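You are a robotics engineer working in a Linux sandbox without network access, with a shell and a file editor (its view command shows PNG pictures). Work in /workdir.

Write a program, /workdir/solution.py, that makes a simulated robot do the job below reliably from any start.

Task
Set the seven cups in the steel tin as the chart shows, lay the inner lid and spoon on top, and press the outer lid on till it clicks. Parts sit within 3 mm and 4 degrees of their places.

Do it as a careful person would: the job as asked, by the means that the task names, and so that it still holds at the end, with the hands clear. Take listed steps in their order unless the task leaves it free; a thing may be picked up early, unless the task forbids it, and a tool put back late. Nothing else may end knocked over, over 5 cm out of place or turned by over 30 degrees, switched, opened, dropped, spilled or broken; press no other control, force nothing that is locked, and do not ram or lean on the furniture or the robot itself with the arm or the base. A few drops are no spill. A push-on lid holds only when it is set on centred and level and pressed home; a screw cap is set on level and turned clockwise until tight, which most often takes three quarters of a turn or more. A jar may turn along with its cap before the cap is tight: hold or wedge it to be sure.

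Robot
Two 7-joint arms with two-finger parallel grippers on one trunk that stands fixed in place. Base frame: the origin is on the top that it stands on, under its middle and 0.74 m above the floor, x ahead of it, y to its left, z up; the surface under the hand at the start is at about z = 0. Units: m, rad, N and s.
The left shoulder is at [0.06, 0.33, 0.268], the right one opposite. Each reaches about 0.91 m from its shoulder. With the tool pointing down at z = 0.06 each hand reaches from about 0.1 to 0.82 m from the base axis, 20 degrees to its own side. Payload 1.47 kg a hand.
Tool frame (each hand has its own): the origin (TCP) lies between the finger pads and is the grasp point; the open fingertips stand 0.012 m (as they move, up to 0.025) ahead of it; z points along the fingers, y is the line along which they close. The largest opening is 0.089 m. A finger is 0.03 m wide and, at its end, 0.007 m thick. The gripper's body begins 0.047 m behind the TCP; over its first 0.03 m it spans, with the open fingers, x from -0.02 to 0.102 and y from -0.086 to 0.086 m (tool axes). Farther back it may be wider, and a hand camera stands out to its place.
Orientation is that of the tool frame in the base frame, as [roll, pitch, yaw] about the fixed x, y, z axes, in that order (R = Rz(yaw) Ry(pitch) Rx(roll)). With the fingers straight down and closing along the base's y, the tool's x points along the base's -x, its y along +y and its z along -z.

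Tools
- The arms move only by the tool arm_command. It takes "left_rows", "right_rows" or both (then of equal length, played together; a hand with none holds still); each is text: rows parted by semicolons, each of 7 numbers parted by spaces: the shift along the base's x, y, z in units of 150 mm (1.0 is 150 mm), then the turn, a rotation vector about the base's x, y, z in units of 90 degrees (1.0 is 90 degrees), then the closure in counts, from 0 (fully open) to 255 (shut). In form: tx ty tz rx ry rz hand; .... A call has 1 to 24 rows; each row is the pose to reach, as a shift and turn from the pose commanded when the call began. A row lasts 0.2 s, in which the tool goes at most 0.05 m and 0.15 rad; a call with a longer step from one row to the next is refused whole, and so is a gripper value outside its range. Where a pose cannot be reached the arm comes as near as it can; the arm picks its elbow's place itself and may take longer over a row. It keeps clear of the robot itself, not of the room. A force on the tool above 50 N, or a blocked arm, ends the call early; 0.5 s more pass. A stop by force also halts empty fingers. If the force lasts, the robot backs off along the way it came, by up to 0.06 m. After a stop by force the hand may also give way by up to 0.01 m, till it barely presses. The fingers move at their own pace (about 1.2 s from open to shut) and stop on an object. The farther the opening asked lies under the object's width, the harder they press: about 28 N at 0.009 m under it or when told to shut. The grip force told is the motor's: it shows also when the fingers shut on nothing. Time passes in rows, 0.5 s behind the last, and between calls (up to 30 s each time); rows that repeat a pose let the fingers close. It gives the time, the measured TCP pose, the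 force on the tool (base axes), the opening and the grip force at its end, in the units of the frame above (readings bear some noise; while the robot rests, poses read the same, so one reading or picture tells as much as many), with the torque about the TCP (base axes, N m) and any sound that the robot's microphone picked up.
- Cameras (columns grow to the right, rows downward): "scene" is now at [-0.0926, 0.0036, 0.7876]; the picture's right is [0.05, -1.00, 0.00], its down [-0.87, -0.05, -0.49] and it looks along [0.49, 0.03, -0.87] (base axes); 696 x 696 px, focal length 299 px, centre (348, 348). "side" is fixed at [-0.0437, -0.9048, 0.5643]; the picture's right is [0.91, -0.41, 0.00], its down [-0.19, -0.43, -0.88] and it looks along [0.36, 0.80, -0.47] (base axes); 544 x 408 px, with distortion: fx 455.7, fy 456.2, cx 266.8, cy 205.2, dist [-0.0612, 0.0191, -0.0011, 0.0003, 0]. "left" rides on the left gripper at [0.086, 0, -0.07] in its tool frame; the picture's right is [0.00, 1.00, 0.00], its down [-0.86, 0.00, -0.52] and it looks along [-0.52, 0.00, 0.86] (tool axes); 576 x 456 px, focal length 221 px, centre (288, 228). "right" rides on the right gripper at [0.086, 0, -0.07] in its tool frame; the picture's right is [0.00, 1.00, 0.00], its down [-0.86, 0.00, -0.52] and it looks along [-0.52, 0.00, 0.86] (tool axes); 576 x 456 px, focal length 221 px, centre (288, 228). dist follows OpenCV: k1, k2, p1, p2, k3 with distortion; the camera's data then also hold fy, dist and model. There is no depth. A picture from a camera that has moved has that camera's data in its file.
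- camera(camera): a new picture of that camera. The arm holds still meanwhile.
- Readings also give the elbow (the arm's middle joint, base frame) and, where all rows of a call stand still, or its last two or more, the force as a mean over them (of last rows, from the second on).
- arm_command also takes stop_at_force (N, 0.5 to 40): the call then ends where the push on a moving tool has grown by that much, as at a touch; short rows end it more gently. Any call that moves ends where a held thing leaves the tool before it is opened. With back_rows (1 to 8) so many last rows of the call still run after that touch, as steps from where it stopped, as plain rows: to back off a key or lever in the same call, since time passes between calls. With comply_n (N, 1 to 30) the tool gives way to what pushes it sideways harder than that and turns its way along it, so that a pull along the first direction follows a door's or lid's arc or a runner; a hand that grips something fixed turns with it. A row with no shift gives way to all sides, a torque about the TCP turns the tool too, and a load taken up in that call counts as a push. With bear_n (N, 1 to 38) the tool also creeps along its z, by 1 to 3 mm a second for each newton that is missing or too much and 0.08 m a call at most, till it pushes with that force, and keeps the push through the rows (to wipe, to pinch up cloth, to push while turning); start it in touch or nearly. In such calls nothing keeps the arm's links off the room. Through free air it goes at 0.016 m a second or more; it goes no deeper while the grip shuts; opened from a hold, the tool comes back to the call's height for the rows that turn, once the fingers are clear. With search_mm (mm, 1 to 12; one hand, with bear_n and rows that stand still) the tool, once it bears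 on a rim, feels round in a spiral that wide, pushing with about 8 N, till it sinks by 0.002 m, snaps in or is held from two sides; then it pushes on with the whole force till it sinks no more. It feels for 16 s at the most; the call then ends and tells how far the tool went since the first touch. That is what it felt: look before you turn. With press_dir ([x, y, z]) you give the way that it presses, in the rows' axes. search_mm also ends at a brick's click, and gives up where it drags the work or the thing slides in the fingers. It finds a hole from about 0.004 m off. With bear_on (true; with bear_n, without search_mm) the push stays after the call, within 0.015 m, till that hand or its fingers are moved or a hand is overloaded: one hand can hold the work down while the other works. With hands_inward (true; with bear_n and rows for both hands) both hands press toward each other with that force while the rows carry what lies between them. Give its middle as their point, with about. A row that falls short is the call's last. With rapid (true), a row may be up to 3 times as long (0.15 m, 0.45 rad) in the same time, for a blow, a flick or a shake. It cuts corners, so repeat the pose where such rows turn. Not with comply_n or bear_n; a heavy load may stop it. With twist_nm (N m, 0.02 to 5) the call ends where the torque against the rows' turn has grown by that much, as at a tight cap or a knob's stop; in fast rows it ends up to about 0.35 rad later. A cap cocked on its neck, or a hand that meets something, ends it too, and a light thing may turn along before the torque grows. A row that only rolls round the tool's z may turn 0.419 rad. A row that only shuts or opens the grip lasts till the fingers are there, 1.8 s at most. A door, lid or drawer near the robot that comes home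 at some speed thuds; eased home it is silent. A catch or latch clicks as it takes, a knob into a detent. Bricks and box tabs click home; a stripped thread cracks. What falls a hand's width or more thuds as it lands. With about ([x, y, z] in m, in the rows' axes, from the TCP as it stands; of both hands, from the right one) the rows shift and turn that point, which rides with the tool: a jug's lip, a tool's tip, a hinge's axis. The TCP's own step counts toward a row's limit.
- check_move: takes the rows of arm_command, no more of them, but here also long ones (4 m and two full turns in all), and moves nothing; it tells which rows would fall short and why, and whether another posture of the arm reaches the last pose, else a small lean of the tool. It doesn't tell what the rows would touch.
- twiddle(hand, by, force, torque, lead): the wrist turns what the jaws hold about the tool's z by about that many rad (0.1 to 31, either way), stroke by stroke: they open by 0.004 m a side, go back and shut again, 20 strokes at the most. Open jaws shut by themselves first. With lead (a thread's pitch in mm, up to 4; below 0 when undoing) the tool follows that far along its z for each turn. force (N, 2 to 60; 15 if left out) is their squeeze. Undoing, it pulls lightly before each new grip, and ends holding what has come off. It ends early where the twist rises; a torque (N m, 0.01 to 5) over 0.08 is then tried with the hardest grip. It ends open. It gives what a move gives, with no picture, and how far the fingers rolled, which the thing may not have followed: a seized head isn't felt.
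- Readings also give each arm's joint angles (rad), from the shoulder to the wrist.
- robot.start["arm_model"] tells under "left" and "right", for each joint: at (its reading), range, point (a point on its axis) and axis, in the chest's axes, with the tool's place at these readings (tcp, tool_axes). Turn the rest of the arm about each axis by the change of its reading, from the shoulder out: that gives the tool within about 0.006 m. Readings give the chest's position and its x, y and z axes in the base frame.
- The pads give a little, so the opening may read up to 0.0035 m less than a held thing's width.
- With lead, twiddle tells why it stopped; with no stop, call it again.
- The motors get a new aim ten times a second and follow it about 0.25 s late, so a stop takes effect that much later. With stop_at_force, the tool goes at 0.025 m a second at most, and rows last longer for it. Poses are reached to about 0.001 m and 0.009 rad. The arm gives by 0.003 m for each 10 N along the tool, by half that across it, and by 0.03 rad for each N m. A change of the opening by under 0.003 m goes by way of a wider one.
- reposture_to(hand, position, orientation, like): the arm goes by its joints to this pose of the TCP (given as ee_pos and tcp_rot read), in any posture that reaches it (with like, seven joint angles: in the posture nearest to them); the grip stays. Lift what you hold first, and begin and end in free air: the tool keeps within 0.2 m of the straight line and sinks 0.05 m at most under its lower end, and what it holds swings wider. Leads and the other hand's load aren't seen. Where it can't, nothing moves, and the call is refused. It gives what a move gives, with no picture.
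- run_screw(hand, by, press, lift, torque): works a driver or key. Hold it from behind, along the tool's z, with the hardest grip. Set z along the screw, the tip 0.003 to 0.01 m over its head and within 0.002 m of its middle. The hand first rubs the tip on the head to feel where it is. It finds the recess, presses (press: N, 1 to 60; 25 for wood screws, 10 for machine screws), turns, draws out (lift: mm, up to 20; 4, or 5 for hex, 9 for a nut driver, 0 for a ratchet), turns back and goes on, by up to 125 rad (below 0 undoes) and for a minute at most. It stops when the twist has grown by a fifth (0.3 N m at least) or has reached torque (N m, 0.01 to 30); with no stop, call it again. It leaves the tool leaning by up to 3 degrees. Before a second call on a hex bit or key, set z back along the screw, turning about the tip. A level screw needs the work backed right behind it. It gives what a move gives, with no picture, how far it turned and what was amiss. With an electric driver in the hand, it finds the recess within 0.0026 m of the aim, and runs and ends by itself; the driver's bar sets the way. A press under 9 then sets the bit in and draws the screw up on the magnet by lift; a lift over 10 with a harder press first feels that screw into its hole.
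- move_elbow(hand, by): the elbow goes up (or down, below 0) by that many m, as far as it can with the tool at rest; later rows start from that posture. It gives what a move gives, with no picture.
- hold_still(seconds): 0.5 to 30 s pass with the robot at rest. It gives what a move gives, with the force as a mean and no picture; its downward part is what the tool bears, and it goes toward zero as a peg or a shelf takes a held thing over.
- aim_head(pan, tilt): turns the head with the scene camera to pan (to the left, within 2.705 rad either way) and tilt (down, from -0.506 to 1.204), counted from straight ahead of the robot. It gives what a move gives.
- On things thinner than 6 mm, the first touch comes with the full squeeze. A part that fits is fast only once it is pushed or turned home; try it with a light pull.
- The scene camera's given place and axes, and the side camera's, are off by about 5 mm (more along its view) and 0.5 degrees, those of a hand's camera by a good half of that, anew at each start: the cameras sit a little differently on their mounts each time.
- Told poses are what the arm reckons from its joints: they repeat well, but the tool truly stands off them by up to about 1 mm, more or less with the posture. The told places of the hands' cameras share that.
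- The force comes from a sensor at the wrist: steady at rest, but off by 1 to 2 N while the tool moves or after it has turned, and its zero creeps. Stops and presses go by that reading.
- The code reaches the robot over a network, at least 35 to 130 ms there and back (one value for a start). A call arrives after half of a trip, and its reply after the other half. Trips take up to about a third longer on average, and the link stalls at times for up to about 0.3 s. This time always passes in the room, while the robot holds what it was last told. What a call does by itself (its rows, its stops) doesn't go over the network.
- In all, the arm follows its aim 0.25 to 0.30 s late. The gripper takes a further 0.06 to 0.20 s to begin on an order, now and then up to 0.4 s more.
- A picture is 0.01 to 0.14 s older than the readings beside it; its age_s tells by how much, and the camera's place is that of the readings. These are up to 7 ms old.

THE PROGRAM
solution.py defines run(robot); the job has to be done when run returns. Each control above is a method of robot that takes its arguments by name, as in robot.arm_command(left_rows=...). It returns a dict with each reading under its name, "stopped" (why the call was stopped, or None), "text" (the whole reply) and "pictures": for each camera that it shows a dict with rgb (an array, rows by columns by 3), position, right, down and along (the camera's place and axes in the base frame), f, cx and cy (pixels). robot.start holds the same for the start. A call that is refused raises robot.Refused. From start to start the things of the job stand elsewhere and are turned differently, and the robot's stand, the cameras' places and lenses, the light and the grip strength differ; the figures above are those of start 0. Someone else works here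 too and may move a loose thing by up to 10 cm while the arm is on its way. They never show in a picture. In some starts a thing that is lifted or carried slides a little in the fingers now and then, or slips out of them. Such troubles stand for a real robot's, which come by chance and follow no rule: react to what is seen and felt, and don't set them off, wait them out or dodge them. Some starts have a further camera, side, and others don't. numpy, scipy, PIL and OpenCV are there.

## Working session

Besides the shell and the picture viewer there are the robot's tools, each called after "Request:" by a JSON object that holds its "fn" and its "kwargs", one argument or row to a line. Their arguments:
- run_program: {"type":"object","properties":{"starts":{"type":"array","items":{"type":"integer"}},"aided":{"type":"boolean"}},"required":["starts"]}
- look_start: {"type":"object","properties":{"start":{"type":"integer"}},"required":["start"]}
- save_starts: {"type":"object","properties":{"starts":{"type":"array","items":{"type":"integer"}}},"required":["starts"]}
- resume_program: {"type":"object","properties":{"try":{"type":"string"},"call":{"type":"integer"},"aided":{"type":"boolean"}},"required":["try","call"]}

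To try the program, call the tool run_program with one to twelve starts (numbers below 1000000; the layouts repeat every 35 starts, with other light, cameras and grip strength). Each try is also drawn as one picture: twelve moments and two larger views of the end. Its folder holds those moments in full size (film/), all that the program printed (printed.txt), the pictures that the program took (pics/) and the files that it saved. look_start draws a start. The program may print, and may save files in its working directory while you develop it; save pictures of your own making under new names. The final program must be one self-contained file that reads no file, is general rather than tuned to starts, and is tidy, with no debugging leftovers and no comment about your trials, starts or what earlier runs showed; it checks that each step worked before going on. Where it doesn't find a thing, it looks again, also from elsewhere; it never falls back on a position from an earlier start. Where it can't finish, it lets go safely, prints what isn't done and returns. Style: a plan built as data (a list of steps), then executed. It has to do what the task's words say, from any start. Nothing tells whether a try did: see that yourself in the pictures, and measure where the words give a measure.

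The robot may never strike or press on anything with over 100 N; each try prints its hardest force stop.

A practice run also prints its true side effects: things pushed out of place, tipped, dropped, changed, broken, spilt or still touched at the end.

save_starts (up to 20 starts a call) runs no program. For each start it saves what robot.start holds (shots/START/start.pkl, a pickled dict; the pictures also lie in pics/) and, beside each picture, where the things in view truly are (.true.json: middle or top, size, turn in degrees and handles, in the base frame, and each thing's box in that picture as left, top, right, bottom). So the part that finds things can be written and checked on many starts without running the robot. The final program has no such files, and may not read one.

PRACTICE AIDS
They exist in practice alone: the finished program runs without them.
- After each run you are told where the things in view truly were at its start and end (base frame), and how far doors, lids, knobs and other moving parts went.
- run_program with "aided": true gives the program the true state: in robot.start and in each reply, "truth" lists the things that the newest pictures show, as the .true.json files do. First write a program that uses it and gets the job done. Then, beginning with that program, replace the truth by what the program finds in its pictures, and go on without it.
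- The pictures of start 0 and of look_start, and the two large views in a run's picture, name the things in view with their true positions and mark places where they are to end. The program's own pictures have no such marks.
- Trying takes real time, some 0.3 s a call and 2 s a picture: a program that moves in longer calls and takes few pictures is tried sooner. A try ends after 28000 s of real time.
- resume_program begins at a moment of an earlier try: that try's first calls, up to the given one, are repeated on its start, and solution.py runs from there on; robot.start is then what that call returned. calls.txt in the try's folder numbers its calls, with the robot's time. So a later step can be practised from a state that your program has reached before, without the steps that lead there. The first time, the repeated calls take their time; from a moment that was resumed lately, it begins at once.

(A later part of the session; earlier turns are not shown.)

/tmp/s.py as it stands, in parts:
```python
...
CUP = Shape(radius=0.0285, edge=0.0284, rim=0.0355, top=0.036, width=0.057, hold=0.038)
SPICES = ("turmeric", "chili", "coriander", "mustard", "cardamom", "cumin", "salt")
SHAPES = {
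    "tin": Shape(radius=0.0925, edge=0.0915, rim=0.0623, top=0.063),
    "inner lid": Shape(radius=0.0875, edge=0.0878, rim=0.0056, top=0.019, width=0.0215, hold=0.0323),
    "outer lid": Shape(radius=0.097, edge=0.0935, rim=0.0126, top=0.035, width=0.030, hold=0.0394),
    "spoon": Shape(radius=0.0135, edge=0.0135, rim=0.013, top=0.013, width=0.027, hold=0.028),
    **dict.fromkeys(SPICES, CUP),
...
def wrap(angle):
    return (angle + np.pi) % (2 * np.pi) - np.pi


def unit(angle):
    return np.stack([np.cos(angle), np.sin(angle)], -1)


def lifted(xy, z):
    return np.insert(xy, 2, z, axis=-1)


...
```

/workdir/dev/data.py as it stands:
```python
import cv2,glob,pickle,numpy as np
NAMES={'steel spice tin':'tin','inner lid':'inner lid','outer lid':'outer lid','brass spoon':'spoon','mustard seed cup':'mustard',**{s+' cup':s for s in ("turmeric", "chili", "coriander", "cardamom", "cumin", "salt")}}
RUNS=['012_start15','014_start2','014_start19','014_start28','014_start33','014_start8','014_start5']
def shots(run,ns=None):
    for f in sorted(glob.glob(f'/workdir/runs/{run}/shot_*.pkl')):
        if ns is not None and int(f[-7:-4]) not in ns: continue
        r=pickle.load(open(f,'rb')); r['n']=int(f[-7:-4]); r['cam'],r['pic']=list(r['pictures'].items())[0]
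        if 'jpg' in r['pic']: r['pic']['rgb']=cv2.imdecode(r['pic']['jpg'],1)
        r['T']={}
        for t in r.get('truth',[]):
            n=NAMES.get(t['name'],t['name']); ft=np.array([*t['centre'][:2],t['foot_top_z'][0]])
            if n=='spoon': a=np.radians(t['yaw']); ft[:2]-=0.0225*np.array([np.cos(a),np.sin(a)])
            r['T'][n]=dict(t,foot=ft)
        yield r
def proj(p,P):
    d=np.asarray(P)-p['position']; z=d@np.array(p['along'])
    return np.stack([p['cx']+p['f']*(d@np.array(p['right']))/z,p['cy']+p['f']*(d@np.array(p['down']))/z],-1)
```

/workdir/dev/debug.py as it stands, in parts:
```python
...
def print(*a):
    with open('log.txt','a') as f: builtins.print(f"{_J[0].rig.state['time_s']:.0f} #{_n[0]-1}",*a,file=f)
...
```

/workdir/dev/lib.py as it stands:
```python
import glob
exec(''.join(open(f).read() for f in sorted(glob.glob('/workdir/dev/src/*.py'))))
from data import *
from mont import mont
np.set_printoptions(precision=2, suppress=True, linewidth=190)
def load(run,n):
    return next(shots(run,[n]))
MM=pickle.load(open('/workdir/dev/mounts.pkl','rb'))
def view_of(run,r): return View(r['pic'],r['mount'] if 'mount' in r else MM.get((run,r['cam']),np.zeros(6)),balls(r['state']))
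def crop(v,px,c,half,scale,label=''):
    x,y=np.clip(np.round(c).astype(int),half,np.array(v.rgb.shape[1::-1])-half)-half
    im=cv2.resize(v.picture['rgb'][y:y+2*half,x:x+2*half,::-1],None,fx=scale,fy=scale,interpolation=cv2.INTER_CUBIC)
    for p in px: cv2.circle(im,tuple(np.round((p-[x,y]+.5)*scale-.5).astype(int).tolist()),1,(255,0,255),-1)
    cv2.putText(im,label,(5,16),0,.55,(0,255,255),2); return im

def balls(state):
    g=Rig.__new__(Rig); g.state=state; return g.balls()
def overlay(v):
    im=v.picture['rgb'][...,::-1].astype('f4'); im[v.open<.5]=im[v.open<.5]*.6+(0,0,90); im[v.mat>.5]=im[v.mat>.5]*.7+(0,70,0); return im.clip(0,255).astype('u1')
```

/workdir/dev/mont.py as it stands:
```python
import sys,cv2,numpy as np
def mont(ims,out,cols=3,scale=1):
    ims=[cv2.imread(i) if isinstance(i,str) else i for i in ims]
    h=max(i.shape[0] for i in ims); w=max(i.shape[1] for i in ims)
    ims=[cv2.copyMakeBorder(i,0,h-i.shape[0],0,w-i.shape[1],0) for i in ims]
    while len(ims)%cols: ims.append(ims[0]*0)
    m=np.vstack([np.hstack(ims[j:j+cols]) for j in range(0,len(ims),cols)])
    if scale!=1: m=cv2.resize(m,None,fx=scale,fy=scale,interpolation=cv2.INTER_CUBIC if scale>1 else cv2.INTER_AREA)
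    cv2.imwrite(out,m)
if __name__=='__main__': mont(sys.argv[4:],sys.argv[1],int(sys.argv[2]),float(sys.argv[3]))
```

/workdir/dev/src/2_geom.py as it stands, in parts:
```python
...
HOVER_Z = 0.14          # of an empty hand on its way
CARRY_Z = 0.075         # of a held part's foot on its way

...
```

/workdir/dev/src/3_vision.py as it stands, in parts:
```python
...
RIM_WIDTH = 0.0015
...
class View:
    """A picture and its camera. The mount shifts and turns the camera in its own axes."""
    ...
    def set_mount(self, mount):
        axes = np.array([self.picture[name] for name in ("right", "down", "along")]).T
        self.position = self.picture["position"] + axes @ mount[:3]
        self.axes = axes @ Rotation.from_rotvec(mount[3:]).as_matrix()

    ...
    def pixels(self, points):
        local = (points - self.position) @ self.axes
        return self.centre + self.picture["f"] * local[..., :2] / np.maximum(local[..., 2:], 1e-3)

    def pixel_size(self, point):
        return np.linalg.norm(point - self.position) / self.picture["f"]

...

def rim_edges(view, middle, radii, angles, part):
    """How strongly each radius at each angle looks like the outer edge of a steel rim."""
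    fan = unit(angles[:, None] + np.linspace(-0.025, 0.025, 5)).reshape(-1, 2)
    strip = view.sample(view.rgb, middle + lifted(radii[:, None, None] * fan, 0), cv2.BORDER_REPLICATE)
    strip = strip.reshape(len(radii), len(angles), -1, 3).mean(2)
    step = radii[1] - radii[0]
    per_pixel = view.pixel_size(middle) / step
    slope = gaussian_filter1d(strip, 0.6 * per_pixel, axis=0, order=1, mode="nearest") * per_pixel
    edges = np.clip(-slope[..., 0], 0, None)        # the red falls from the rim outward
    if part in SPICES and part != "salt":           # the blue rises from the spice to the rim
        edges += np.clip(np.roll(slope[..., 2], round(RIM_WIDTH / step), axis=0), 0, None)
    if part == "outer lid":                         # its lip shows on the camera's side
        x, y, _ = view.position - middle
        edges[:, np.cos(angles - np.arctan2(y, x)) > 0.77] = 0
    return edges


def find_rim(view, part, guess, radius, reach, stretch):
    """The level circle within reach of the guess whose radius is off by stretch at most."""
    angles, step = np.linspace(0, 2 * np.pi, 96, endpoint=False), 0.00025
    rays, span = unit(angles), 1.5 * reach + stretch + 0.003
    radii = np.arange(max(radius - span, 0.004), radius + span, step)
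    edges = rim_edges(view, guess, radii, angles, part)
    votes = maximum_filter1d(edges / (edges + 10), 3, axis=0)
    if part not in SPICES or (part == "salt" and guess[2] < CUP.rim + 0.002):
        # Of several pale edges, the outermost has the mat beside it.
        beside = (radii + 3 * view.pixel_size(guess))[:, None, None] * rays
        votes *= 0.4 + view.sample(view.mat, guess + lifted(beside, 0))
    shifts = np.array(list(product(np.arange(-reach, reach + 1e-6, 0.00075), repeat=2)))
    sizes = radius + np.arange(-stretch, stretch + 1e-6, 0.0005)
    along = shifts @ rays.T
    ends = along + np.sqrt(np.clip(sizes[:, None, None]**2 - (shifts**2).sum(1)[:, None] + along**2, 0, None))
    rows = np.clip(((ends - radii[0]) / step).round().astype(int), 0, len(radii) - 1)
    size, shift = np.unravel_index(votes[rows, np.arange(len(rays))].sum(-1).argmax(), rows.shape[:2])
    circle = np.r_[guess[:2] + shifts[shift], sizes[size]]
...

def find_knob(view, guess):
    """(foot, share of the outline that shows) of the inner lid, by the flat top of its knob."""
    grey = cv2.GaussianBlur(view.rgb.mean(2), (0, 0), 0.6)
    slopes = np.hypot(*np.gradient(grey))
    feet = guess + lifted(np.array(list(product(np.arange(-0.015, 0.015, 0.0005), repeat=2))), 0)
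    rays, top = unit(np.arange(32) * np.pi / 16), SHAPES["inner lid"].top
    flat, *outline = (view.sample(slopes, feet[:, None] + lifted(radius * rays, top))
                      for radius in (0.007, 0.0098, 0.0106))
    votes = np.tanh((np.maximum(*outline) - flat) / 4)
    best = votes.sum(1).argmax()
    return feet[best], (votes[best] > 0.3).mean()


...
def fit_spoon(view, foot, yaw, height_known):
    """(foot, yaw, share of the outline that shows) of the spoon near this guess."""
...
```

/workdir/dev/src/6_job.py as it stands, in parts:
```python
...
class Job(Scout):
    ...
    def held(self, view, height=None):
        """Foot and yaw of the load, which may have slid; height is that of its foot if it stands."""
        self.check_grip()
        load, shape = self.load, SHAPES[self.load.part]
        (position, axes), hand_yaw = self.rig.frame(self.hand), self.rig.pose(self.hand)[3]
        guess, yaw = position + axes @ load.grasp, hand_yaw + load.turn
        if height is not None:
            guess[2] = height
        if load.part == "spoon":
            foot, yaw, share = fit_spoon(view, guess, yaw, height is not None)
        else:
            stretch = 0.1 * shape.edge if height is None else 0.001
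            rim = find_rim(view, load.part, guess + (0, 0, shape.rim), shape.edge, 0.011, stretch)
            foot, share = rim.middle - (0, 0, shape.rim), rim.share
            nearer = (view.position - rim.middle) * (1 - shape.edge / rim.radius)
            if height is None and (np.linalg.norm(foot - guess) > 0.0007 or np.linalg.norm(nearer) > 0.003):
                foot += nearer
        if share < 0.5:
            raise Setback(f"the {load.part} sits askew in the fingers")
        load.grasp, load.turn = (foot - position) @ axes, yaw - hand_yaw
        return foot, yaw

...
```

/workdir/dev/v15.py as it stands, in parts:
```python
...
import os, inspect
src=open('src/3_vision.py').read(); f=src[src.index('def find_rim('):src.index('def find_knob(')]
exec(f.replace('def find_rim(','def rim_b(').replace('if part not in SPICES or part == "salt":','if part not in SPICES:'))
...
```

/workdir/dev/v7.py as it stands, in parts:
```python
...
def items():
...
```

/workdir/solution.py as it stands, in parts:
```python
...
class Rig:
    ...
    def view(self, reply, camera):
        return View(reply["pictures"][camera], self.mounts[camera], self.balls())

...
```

```bash
cd /workdir/dev; sed -n '/move turm/,/result turm/p' ../runs/027_start165/log.txt | head -14 | cut -c1-140; cat > t.py <<'E'
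from lib import *
ims=[]
for run,n in (('027_start165',18),('027_start165',19),('027_start165',20),('027_start167',76),('027_start167',78),('027_start168',93)):
    r=load(run,n); v=view_of(run,r); ims.append(crop(v,[],np.array([288,250]),100,2,f'{run[-3:]} {n}'))
mont(ims,'../view/a.png',3)
E
./py t.py
```

```text
114 #15 move turmeric right cost 0.7 lean 0.0 
121 #16   measure turmeric share 0.99 err [ 0.2 -0.4  0. ]
125 #17   measure turmeric share 0.97 err [ 0.4 -0.4  0. ]
132 #18   held turmeric share 1.37 change [-0.7  0.8 -0. ]  err (array([-0.5, -0.3,  0. ]), 0)
138 #19   held turmeric share 0.42 change [0. 0. 0.]  err None
138 #19 turmeric: the turmeric sits askew in the fingers
147 #19   touch at 20.8 stopped in row 14 (right hand): the force on the t
156 #22 move turmeric right cost 0.9 lean 0.0 
163 #23   measure turmeric share 0.9 err [-0.  -0.2  0. ]
167 #24   measure turmeric share 0.78 err [-0.3 -0.3  0. ]
174 #25   held turmeric share 0.92 change [-0.3  0.4  0. ]  err (array([ 0.3, -0.6,  0. ]), 0)
180 #26   held turmeric share 1.48 change [ 1.2 -0.   0. ]  err (array([-0.5,  0.4,  0.4]), 0)
180 #26   measure tin share 0.84 err [0.4 0.2 0. ]
185 #27   held turmeric share 1.37 change [-1.2 -0.2  0.5]  err (array([-1.2, -0.2,  0.2]), 1)
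```

View /workdir/view/a.png

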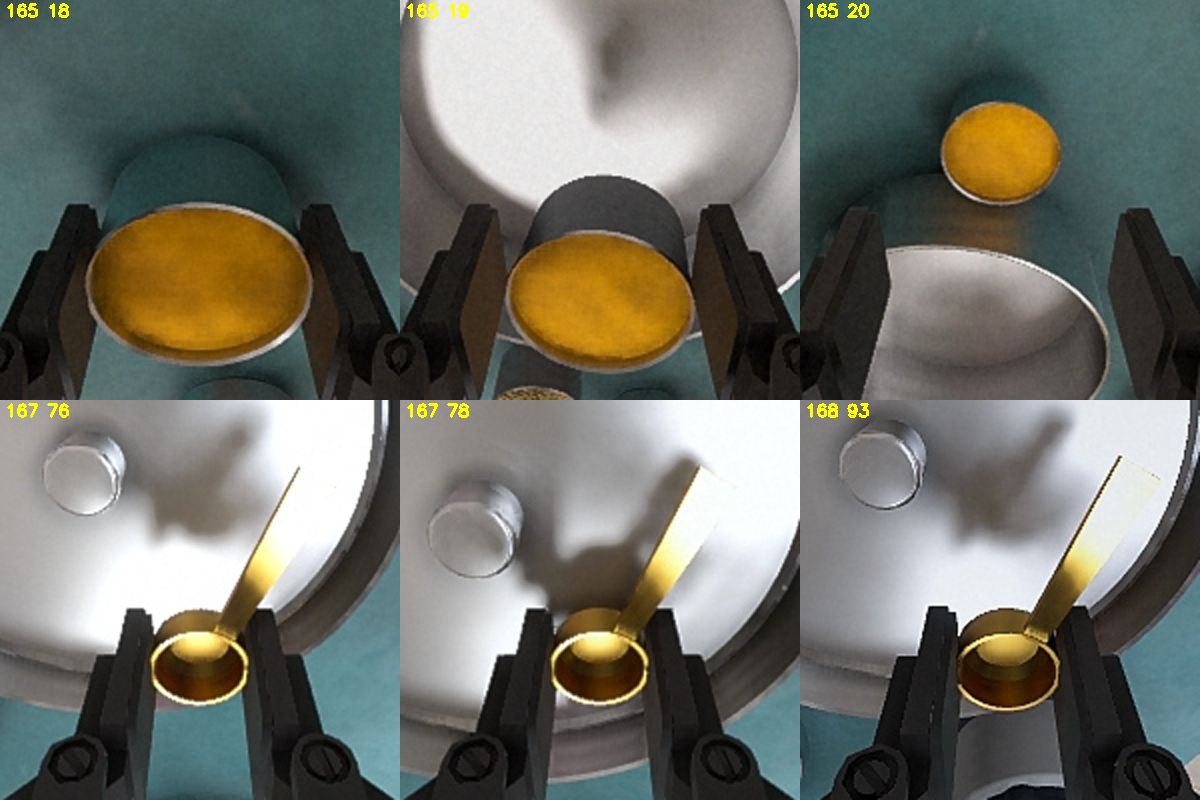

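```bash
cd /workdir/dev; cat > sp_collect.py <<'E'
from lib import *
import re
out=[]
for f in sorted(glob.glob('/workdir/runs/0[12]*/log.txt')):
    run=f.split('/')[-2]
    if run[:3] not in('017','020','026','027'): continue
    ns={}
    for l in open(f):
        m=re.match(r'(\d+) #(\d+)\s+(held|measure) spoon',l)
        if m: ns[int(m[2])]=m[3]
    for r in shots(run,list(ns)):
        if 'spoon' not in r['T']: continue
        t=r['T']['spoon']; kind=ns[r['n']]+':'+r['where']
        out.append((run,r['n'],kind,dict(r['pic'],jpg=None),r['mount'],t['foot'],np.radians(t['yaw']),r['T'].get('tin',{}).get('foot')))
pickle.dump(out,open('/tmp/spoon.pkl','wb')); print(len(out))
E
./py sp_collect.py; cat > sp_eval.py <<'E'
from lib import *
import sys
D=pickle.load(open('/tmp/spoon.pkl','rb'))
class V(View):
    def __init__(s,p,m): s.picture=p; s.centre=np.array([p['cx'],p['cy']])-.5; s.set_mount(m); s.rgb=p['rgb'].astype('f4')
def ev(fit,show=True):
    rng=np.random.default_rng(0); R={}
    for run,n,kind,p,m,foot,yaw,tin in D:
        v=V(p,m); f,y,sh=fit(v,foot+lifted(rng.normal(0,.002,2),0),yaw+rng.normal(0,.04),True)
        e=(f-foot)[:2]*1000; e=np.array([e@unit(yaw),e@unit(yaw+np.pi/2)])
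        R.setdefault(kind,[]).append((*e,np.degrees(wrap(y-yaw)),sh))
        if show and (abs(np.degrees(wrap(y-yaw)))>1.5 or np.linalg.norm(e)>2.5): print('  ',run,n,kind,np.array(R[kind][-1]))
    for k,a in R.items(): a=np.array(a); print(k,len(a),'mean',a.mean(0),'sd',a.std(0),'max',np.abs(a[:,:3]).max(0),'min share',a[:,3].min().round(2))
if __name__=='__main__': ev(fit_spoon)
E
./py sp_eval.py
```

```text
235
   020_start141 86 held:aim [ 0.04 -0.74  1.57  0.93]
   026_start153 76 measure:pick [-2.12 -1.41  1.08  1.  ]
   027_start163 76 held:aim [-2.28 -1.08 -0.09  1.  ]
   027_start167 76 held:aim [-2.29 -1.27  2.01  0.75]
   027_start168 93 held:aim [-0.99 -0.27  1.61  0.79]
   027_start168 94 held:aim [-0.13 -0.84  1.84  0.81]
   027_start168 95 held:aim [-0.38 -0.41  1.53  0.79]
measure:pick 84 mean [ 0.07 -0.19  0.08  1.  ] sd [0.74 0.59 0.54 0.02] max [2.12 1.83 1.42] min share 0.87
held:pick 38 mean [-0.48 -0.34  0.11  0.99] sd [0.72 0.63 0.41 0.08] max [2.04 2.15 0.99] min share 0.52
held:aim 80 mean [-0.73 -0.42  0.3   0.98] sd [0.69 0.64 0.53 0.06] max [2.3  2.15 2.01] min share 0.74
measure:carry 33 mean [ 0.03 -0.04  0.19  0.99] sd [0.58 0.67 0.39 0.03] max [1.2  1.67 1.06] min share 0.81
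```

```bash
cd /workdir/dev; cat > sa_collect.py <<'E'
from lib import *
import re
out=[]
for f in sorted(glob.glob('/workdir/runs/0[12]*/log.txt')):
    run=f.split('/')[-2]
    if run[:3] not in('017','020','026','027'): continue
    ns={}
    for l in open(f):
        m=re.match(r'(\d+) #(\d+)\s+(held|measure) salt',l)
        if m: ns[int(m[2])]=m[3]
    for r in shots(run,list(ns)):
        if 'salt' not in r['T']: continue
        t=r['T']['salt']; kind=ns[r['n']]+':'+r['where']
        out.append((run,r['n'],kind,dict(r['pic'],jpg=None),r['mount'],t['foot'],r['state'],r['cam']))
pickle.dump(out,open('/tmp/salt.pkl','wb')); print(len(out))
E
./py sa_collect.py; cat > sa_eval.py <<'E'
from lib import *
import sys
D=pickle.load(open('/tmp/salt.pkl','rb'))
VS=[View(d[3],d[4],balls(d[6])) for d in D]
def ev(fr,show=True):
    rng=np.random.default_rng(0); R={}; ims=[]; S=SHAPES['salt']
    for (run,n,kind,p,m,foot,st,cam),v in zip(D,VS):
        g=foot+lifted(rng.normal(0,.002,2),S.rim)
        rim=fr(v,'salt',g,S.edge,*((0.011,0.1*S.edge) if kind=='held:aim' else (0.009,0.001)))
        ax=Rotation.from_euler('xyz',st[cam+'_tcp_rot']).as_matrix()
        e=((rim.middle-foot)*[1,1,0]@ax)[:2]*1000
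        R.setdefault(kind,[]).append((*e,(rim.radius-S.edge)*1000,rim.share))
        if np.linalg.norm(e)>2.0 or abs(rim.radius-S.edge)>.0008:
            if show: print('  ',run,n,kind,np.array(R[kind][-1]))
            c=v.pixels(rim.middle); h=int(S.edge/v.pixel_size(rim.middle)*1.35)
            ims.append(cv2.resize(crop(v,rim.pixels,c,h,300/(2*h),f'{run[-3:]} {n} {kind}'),(300,300)))
    for k,a in R.items(): a=np.array(a); print(k,len(a),'mean',a.mean(0),'sd',a.std(0),'max',np.abs(a[:,:3]).max(0),'min share',a[:,3].min().round(2))
    if ims and show: mont(ims[:16],'../view/a.png',4)
if __name__=='__main__': ev(find_rim)
E
./py sa_eval.py
```

```text
246
   017_start66 47 measure:pick [ 1.81 -0.37 -1.04  0.76]
   020_start145 47 held:pick [ 1.69  0.31 -1.17  0.95]
   026_start149 55 held:pick [ 2.95  0.83 -1.17  0.84]
   026_start152 47 held:aim [ 2.31 -0.2  -0.2   0.88]
   026_start156 46 measure:pick [ 2.31 -0.67 -1.72  0.65]
   026_start156 48 held:pick [ 1.32 -0.73 -0.99  0.86]
   026_start157 60 measure:pick [ 0.15  0.36 -0.8   0.74]
   027_start158 45 measure:pick [-0.13  0.58 -0.97  0.67]
   027_start158 46 measure:pick [-0.04  0.6  -1.2   0.75]
   027_start158 47 held:pick [ 0.63  0.62 -1.02  0.95]
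   027_start159 55 held:pick [ 1.07 -0.63 -0.94  0.97]
   027_start159 60 held:pick [ 1.26 -0.24 -0.94  0.91]
   027_start161 54 measure:pick [-1.99 -0.74 -0.26  0.82]
   027_start161 56 measure:pick [-1.93 -0.69 -0.25  0.73]
   027_start161 57 measure:pick [-2.28 -0.35 -0.23  0.9 ]
   027_start161 59 held:aim [-1.97 -1.32  0.01  1.14]
   027_start161 61 held:aim [-1.45 -1.39  0.03  1.08]
measure:pick 90 mean [ 0.12 -0.15 -0.37  0.84] sd [0.75 0.5  0.24 0.1 ] max [2.31 1.27 1.72] min share 0.64
held:pick 38 mean [ 0.3  -0.03 -0.31  1.02] sd [0.89 0.53 0.37 0.11] max [2.95 1.29 1.17] min share 0.84
held:aim 82 mean [-0.09  0.05 -0.16  1.1 ] sd [0.87 0.59 0.2  0.1 ] max [2.31 1.52 0.62] min share 0.88
measure:carry 35 mean [ 0.24 -0.   -0.43  0.69] sd [0.65 0.61 0.08 0.1 ] max [1.46 1.57 0.63] min share 0.56
measure:look_in_tin 1 mean [-0.    1.91 -0.37  0.75] sd [0. 0. 0. 0.] max [0.   1.91 0.37] min share 0.75
```

View /workdir/view/a.png

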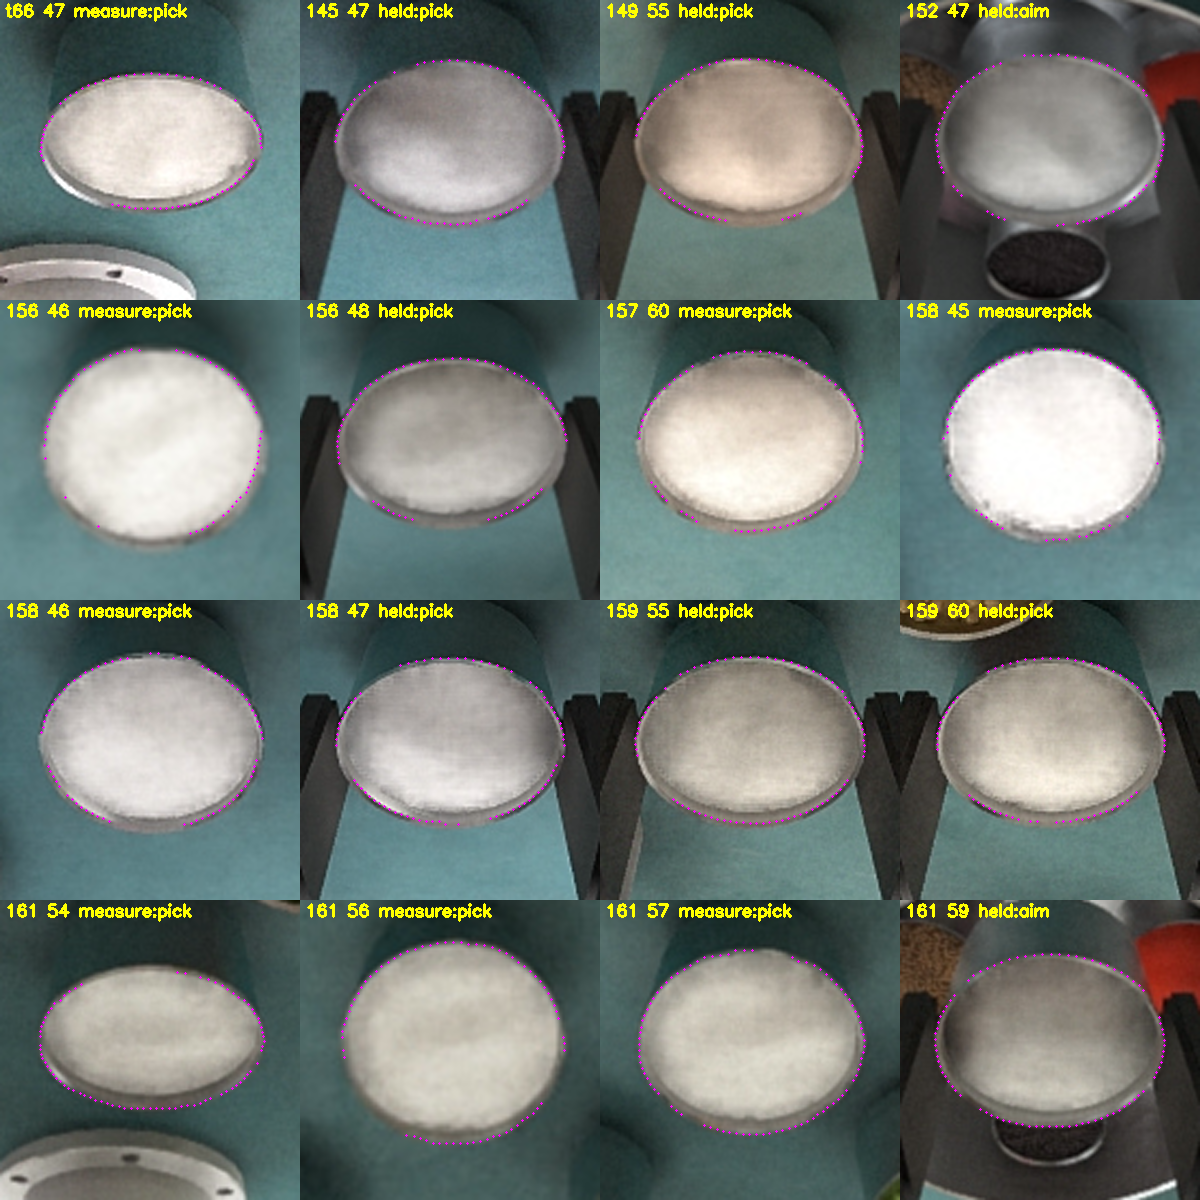

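```bash
cd /workdir/dev; cat > t.py <<'E'
import sa_eval as E, inspect, lib
src=open('src/3_vision.py').read()
a=src[src.index('def rim_edges'):src.index('def find_knob')]
for k in (1,2):
    b=a.replace("    if part in SPICES and part != \"salt\":", f"    if part=='salt': edges=lib.np.clip({k}*slope[...,1]-{k+1}*slope[...,0],0,None)\n    if part in SPICES and part != \"salt\":")
    g=dict(vars(lib),lib=lib); exec(b,g); print(k); E.ev(g['find_rim'],True)
E
./py t.py
```

```text
1
   017_start66 47 measure:pick [ 1.74 -0.39 -0.96  0.75]
   020_start54 58 held:aim [ 3.59  0.11 -2.85  0.71]
   026_start152 47 held:aim [ 2.3  -0.2  -0.2   0.87]
   027_start158 47 held:pick [ 0.64  0.63 -1.03  0.87]
   027_start161 54 measure:pick [-2.   -0.76 -0.22  0.84]
   027_start161 57 measure:pick [-2.31 -0.36 -0.22  0.92]
   027_start161 58 held:pick [-1.97 -0.35  0.07  1.2 ]
   027_start161 59 held:aim [-1.97 -1.32  0.02  1.12]
measure:pick 90 mean [ 0.07 -0.14 -0.32  0.87] sd [0.74 0.49 0.15 0.08] max [2.31 1.17 0.96] min share 0.66
held:pick 38 mean [ 0.16 -0.03 -0.19  1.07] sd [0.73 0.51 0.24 0.13] max [1.97 1.35 1.03] min share 0.78
held:aim 82 mean [-0.05  0.06 -0.19  1.09] sd [0.97 0.59 0.36 0.11] max [3.59 1.5  2.85] min share 0.71
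measure:carry 35 mean [ 0.24 -0.   -0.43  0.69] sd [0.65 0.61 0.09 0.1 ] max [1.46 1.55 0.75] min share 0.55
measure:look_in_tin 1 mean [-0.01  1.93 -0.38  0.77] sd [0. 0. 0. 0.] max [0.01 1.93 0.38] min share 0.77
2
   017_start47 48 measure:look_in_tin [ 1.2   2.46 -1.5   0.7 ]
   017_start66 47 measure:pick [ 1.73 -0.34 -0.91  0.74]
   020_start54 58 held:aim [ 3.52  0.19 -2.93  0.7 ]
   026_start152 47 held:aim [ 2.3  -0.22 -0.2   0.85]
   026_start157 61 held:pick [-1.58  1.25 -0.09  0.87]
   027_start158 47 held:pick [ 0.62  0.64 -1.02  0.85]
   027_start161 54 measure:pick [-1.98 -0.75 -0.21  0.8 ]
   027_start161 57 measure:pick [-2.31 -0.38 -0.2   0.93]
   027_start161 58 held:pick [-2.   -0.35  0.07  1.23]
   027_start161 59 held:aim [-1.98 -1.34  0.02  1.1 ]
   027_start161 61 held:aim [-1.48 -1.35  0.    1.  ]
measure:pick 90 mean [ 0.08 -0.14 -0.31  0.89] sd [0.75 0.49 0.15 0.08] max [2.31 1.08 0.91] min share 0.66
held:pick 38 mean [ 0.11 -0.04 -0.18  1.1 ] sd [0.78 0.51 0.21 0.13] max [2.   1.25 1.02] min share 0.85
held:aim 82 mean [-0.05  0.07 -0.19  1.07] sd [0.97 0.59 0.37 0.11] max [3.52 1.51 2.93] min share 0.7
measure:carry 35 mean [ 0.24 -0.01 -0.43  0.69] sd [0.65 0.61 0.08 0.1 ] max [1.45 1.54 0.68] min share 0.57
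measure:look_in_tin 1 mean [ 1.2   2.46 -1.5   0.7 ] sd [0. 0. 0. 0.] max [1.2  2.46 1.5 ] min share 0.7
```

```bash
cd /workdir/dev; python3 - <<'E'
def sub(p,pairs):
    s=open(p).read()
    for a,b in pairs:
        assert a in s,a
        s=s.replace(a,b)
    open(p,'w').write(s)
sub('src/3_vision.py',[
('''    if part == "outer lid":                         # its lip''','''    if part == "salt" and middle[2] < CUP.rim + 0.002:  # towards the mat the red falls more than the green
        edges = np.clip(slope[..., 1] - 2 * slope[..., 0], 0, None)
    if part == "outer lid":                         # its lip'''),
])
sub('src/6_job.py',[
('''            foot, yaw, share = fit_spoon(view, guess, yaw, height is not None)
''','''            foot, yaw, share = fit_spoon(view, guess, yaw, height_known=True)
            if height is None and np.linalg.norm(foot - guess) > 0.0012:
                foot, yaw, share = fit_spoon(view, guess, yaw, height_known=False)
'''),
])
sub('src/2_geom.py',[("CARRY_Z = 0.075 ","CARRY_Z = 0.079 ")])
E
cat > t.py <<'E'
import sa_eval as E, inspect, lib
src=open('src/3_vision.py').read()
a=src[src.index('def rim_edges'):src.index('def find_knob')]
for b in (a,a.replace(' or (part == "salt" and guess[2] < CUP.rim + 0.002)','')):
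    g=dict(vars(lib),lib=lib); exec(b,g); E.ev(g['find_rim'],True); print()
E
./py t.py; grep -h "held spoon" ../runs/02[067]*/log.txt | grep -o "change \[[^]]*\]" | tr -d '[]' | awk '{print sqrt($2*$2+$3*$3+$4*$4)}' | sort -n | awk '{printf "%.1f ",$1}'
```

```text
   017_start66 47 measure:pick [ 1.74 -0.39 -0.96  0.75]
   026_start152 47 held:aim [ 2.31 -0.2  -0.2   0.88]
   027_start158 47 held:pick [ 0.64  0.63 -1.03  0.87]
   027_start161 54 measure:pick [-2.   -0.76 -0.22  0.84]
   027_start161 57 measure:pick [-2.31 -0.36 -0.22  0.92]
   027_start161 58 held:pick [-1.97 -0.35  0.07  1.2 ]
   027_start161 59 held:aim [-1.97 -1.32  0.01  1.14]
   027_start161 61 held:aim [-1.45 -1.39  0.03  1.08]
measure:pick 90 mean [ 0.07 -0.14 -0.32  0.87] sd [0.74 0.49 0.15 0.08] max [2.31 1.17 0.96] min share 0.66
held:pick 38 mean [ 0.16 -0.03 -0.19  1.07] sd [0.73 0.51 0.24 0.13] max [1.97 1.35 1.03] min share 0.78
held:aim 82 mean [-0.09  0.05 -0.16  1.1 ] sd [0.87 0.59 0.2  0.1 ] max [2.31 1.52 0.62] min share 0.88
measure:carry 35 mean [ 0.24 -0.   -0.43  0.69] sd [0.65 0.61 0.08 0.1 ] max [1.46 1.57 0.63] min share 0.56
measure:look_in_tin 1 mean [-0.    1.91 -0.37  0.75] sd [0. 0. 0. 0.] max [0.   1.91 0.37] min share 0.75

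   017_start66 47 measure:pick [ 1.74 -0.39 -0.96  0.75]
   020_start145 47 held:pick [ 1.6   0.3  -1.1   0.86]
   026_start152 47 held:aim [ 2.31 -0.2  -0.2   0.88]
   026_start156 46 measure:pick [ 2.61 -0.42 -1.85  0.81]
   027_start158 46 measure:pick [-0.07  0.59 -1.15  0.76]
   027_start158 47 held:pick [ 0.64  0.62 -1.03  0.85]
   027_start161 54 measure:pick [-2.   -0.76 -0.22  0.84]
   027_start161 57 measure:pick [-2.31 -0.36 -0.22  0.92]
   027_start161 58 held:pick [-1.97 -0.35  0.07  1.2 ]
   027_start161 59 held:aim [-1.97 -1.32  0.01  1.14]
   027_start161 61 held:aim [-1.45 -1.39  0.03  1.08]
measure:pick 90 mean [ 0.11 -0.14 -0.35  0.87] sd [0.78 0.49 0.23 0.08] max [2.61 1.17 1.85] min share 0.66
held:pick 38 mean [ 0.19 -0.03 -0.21  1.07] sd [0.77 0.51 0.28 0.13] max [1.97 1.35 1.1 ] min share 0.85
held:aim 82 mean [-0.09  0.05 -0.16  1.1 ] sd [0.87 0.59 0.2  0.1 ] max [2.31 1.52 0.62] min share 0.88
measure:carry 35 mean [ 0.24 -0.   -0.43  0.69] sd [0.65 0.61 0.08 0.1 ] max [1.46 1.57 0.63] min share 0.56
measure:look_in_tin 1 mean [-0.    1.91 -0.37  0.75] sd [0. 0. 0. 0.] max [0.   1.91 0.37] min share 0.75

0.0 0.0 0.0 0.0 0.0 0.1 0.1 0.1 0.2 0.2 0.2 0.2 0.2 0.2 0.2 0.2 0.2 0.2 0.2 0.2 0.2 0.2 0.2 0.3 0.3 0.3 0.3 0.3 0.3 0.3 0.3 0.3 0.3 0.3 0.3 0.3 0.3 0.3 0.3 0.3 0.3 0.3 0.3 0.4 0.4 0.4 0.4 0.4 0.4 0.4 0.4 0.4 0.4 0.4 0.4 0.4 0.4 0.4 0.4 0.4 0.4 0.5 0.5 0.5 0.5 0.5 0.5 0.5 0.6 0.6 0.6 0.6 0.6 0.6 0.6 0.6 0.6 0.6 0.6 0.6 0.6 0.7 0.7 0.7 0.7 0.7 0.7 0.7 0.8 0.8 0.8 0.8 0.9 0.9 0.9 0.9 0.9 0.9 1.0 1.0 1.1 1.1 1.2 1.2 1.2 1.3 1.3 1.3 3.8 4.1 5.3 5.9 
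```

```bash
cd /workdir/dev; python3 - <<'E'
def sub(p,pairs):
    s=open(p).read()
    for a,b in pairs:
        assert a in s,a
        s=s.replace(a,b)
    open(p,'w').write(s)
s=open('src/3_vision.py').read()
old=s[s.index("    edges = np.clip(-slope[..., 0], 0, None)"):s.index("        x, y, _ = view.position - middle")]
sub('src/3_vision.py',[
(old,'''    edges = np.clip(-slope[..., 0], 0, None)        # the red falls from the rim outward
    if salt_on_mat(part, middle):                   # and it falls more than the green
        edges = np.clip(slope[..., 1] - 2 * slope[..., 0], 0, None)
    elif part in SPICES and part != "salt":         # the blue rises from the spice to the rim
        edges += np.clip(np.roll(slope[..., 2], round(RIM_WIDTH / step), axis=0), 0, None)
    elif part == "outer lid":                       # its lip shows on the camera's side
'''),
('''def rim_edges(view''','''def salt_on_mat(part, middle):
    return part == "salt" and middle[2] < CUP.rim + 0.002


def rim_edges(view'''),
('''    if part not in SPICES or (part == "salt" and guess[2] < CUP.rim + 0.002):
        # Of several pale edges, the outermost has the mat beside it.
''','''    if part not in SPICES or salt_on_mat(part, guess):  # the outermost edge has the mat beside it
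'''),
])
E
./py sa_eval.py | tail -5; cat src/*.py debug.py > ../solution.py
```

```text
measure:pick 90 mean [ 0.07 -0.14 -0.32  0.87] sd [0.74 0.49 0.15 0.08] max [2.31 1.17 0.96] min share 0.66
held:pick 38 mean [ 0.16 -0.03 -0.19  1.07] sd [0.73 0.51 0.24 0.13] max [1.97 1.35 1.03] min share 0.78
held:aim 82 mean [-0.09  0.05 -0.16  1.1 ] sd [0.87 0.59 0.2  0.1 ] max [2.31 1.52 0.62] min share 0.88
measure:carry 35 mean [ 0.24 -0.   -0.43  0.69] sd [0.65 0.61 0.08 0.1 ] max [1.46 1.57 0.63] min share 0.56
measure:look_in_tin 1 mean [-0.    1.91 -0.37  0.75] sd [0. 0. 0. 0.] max [0.   1.91 0.37] min share 0.75
```

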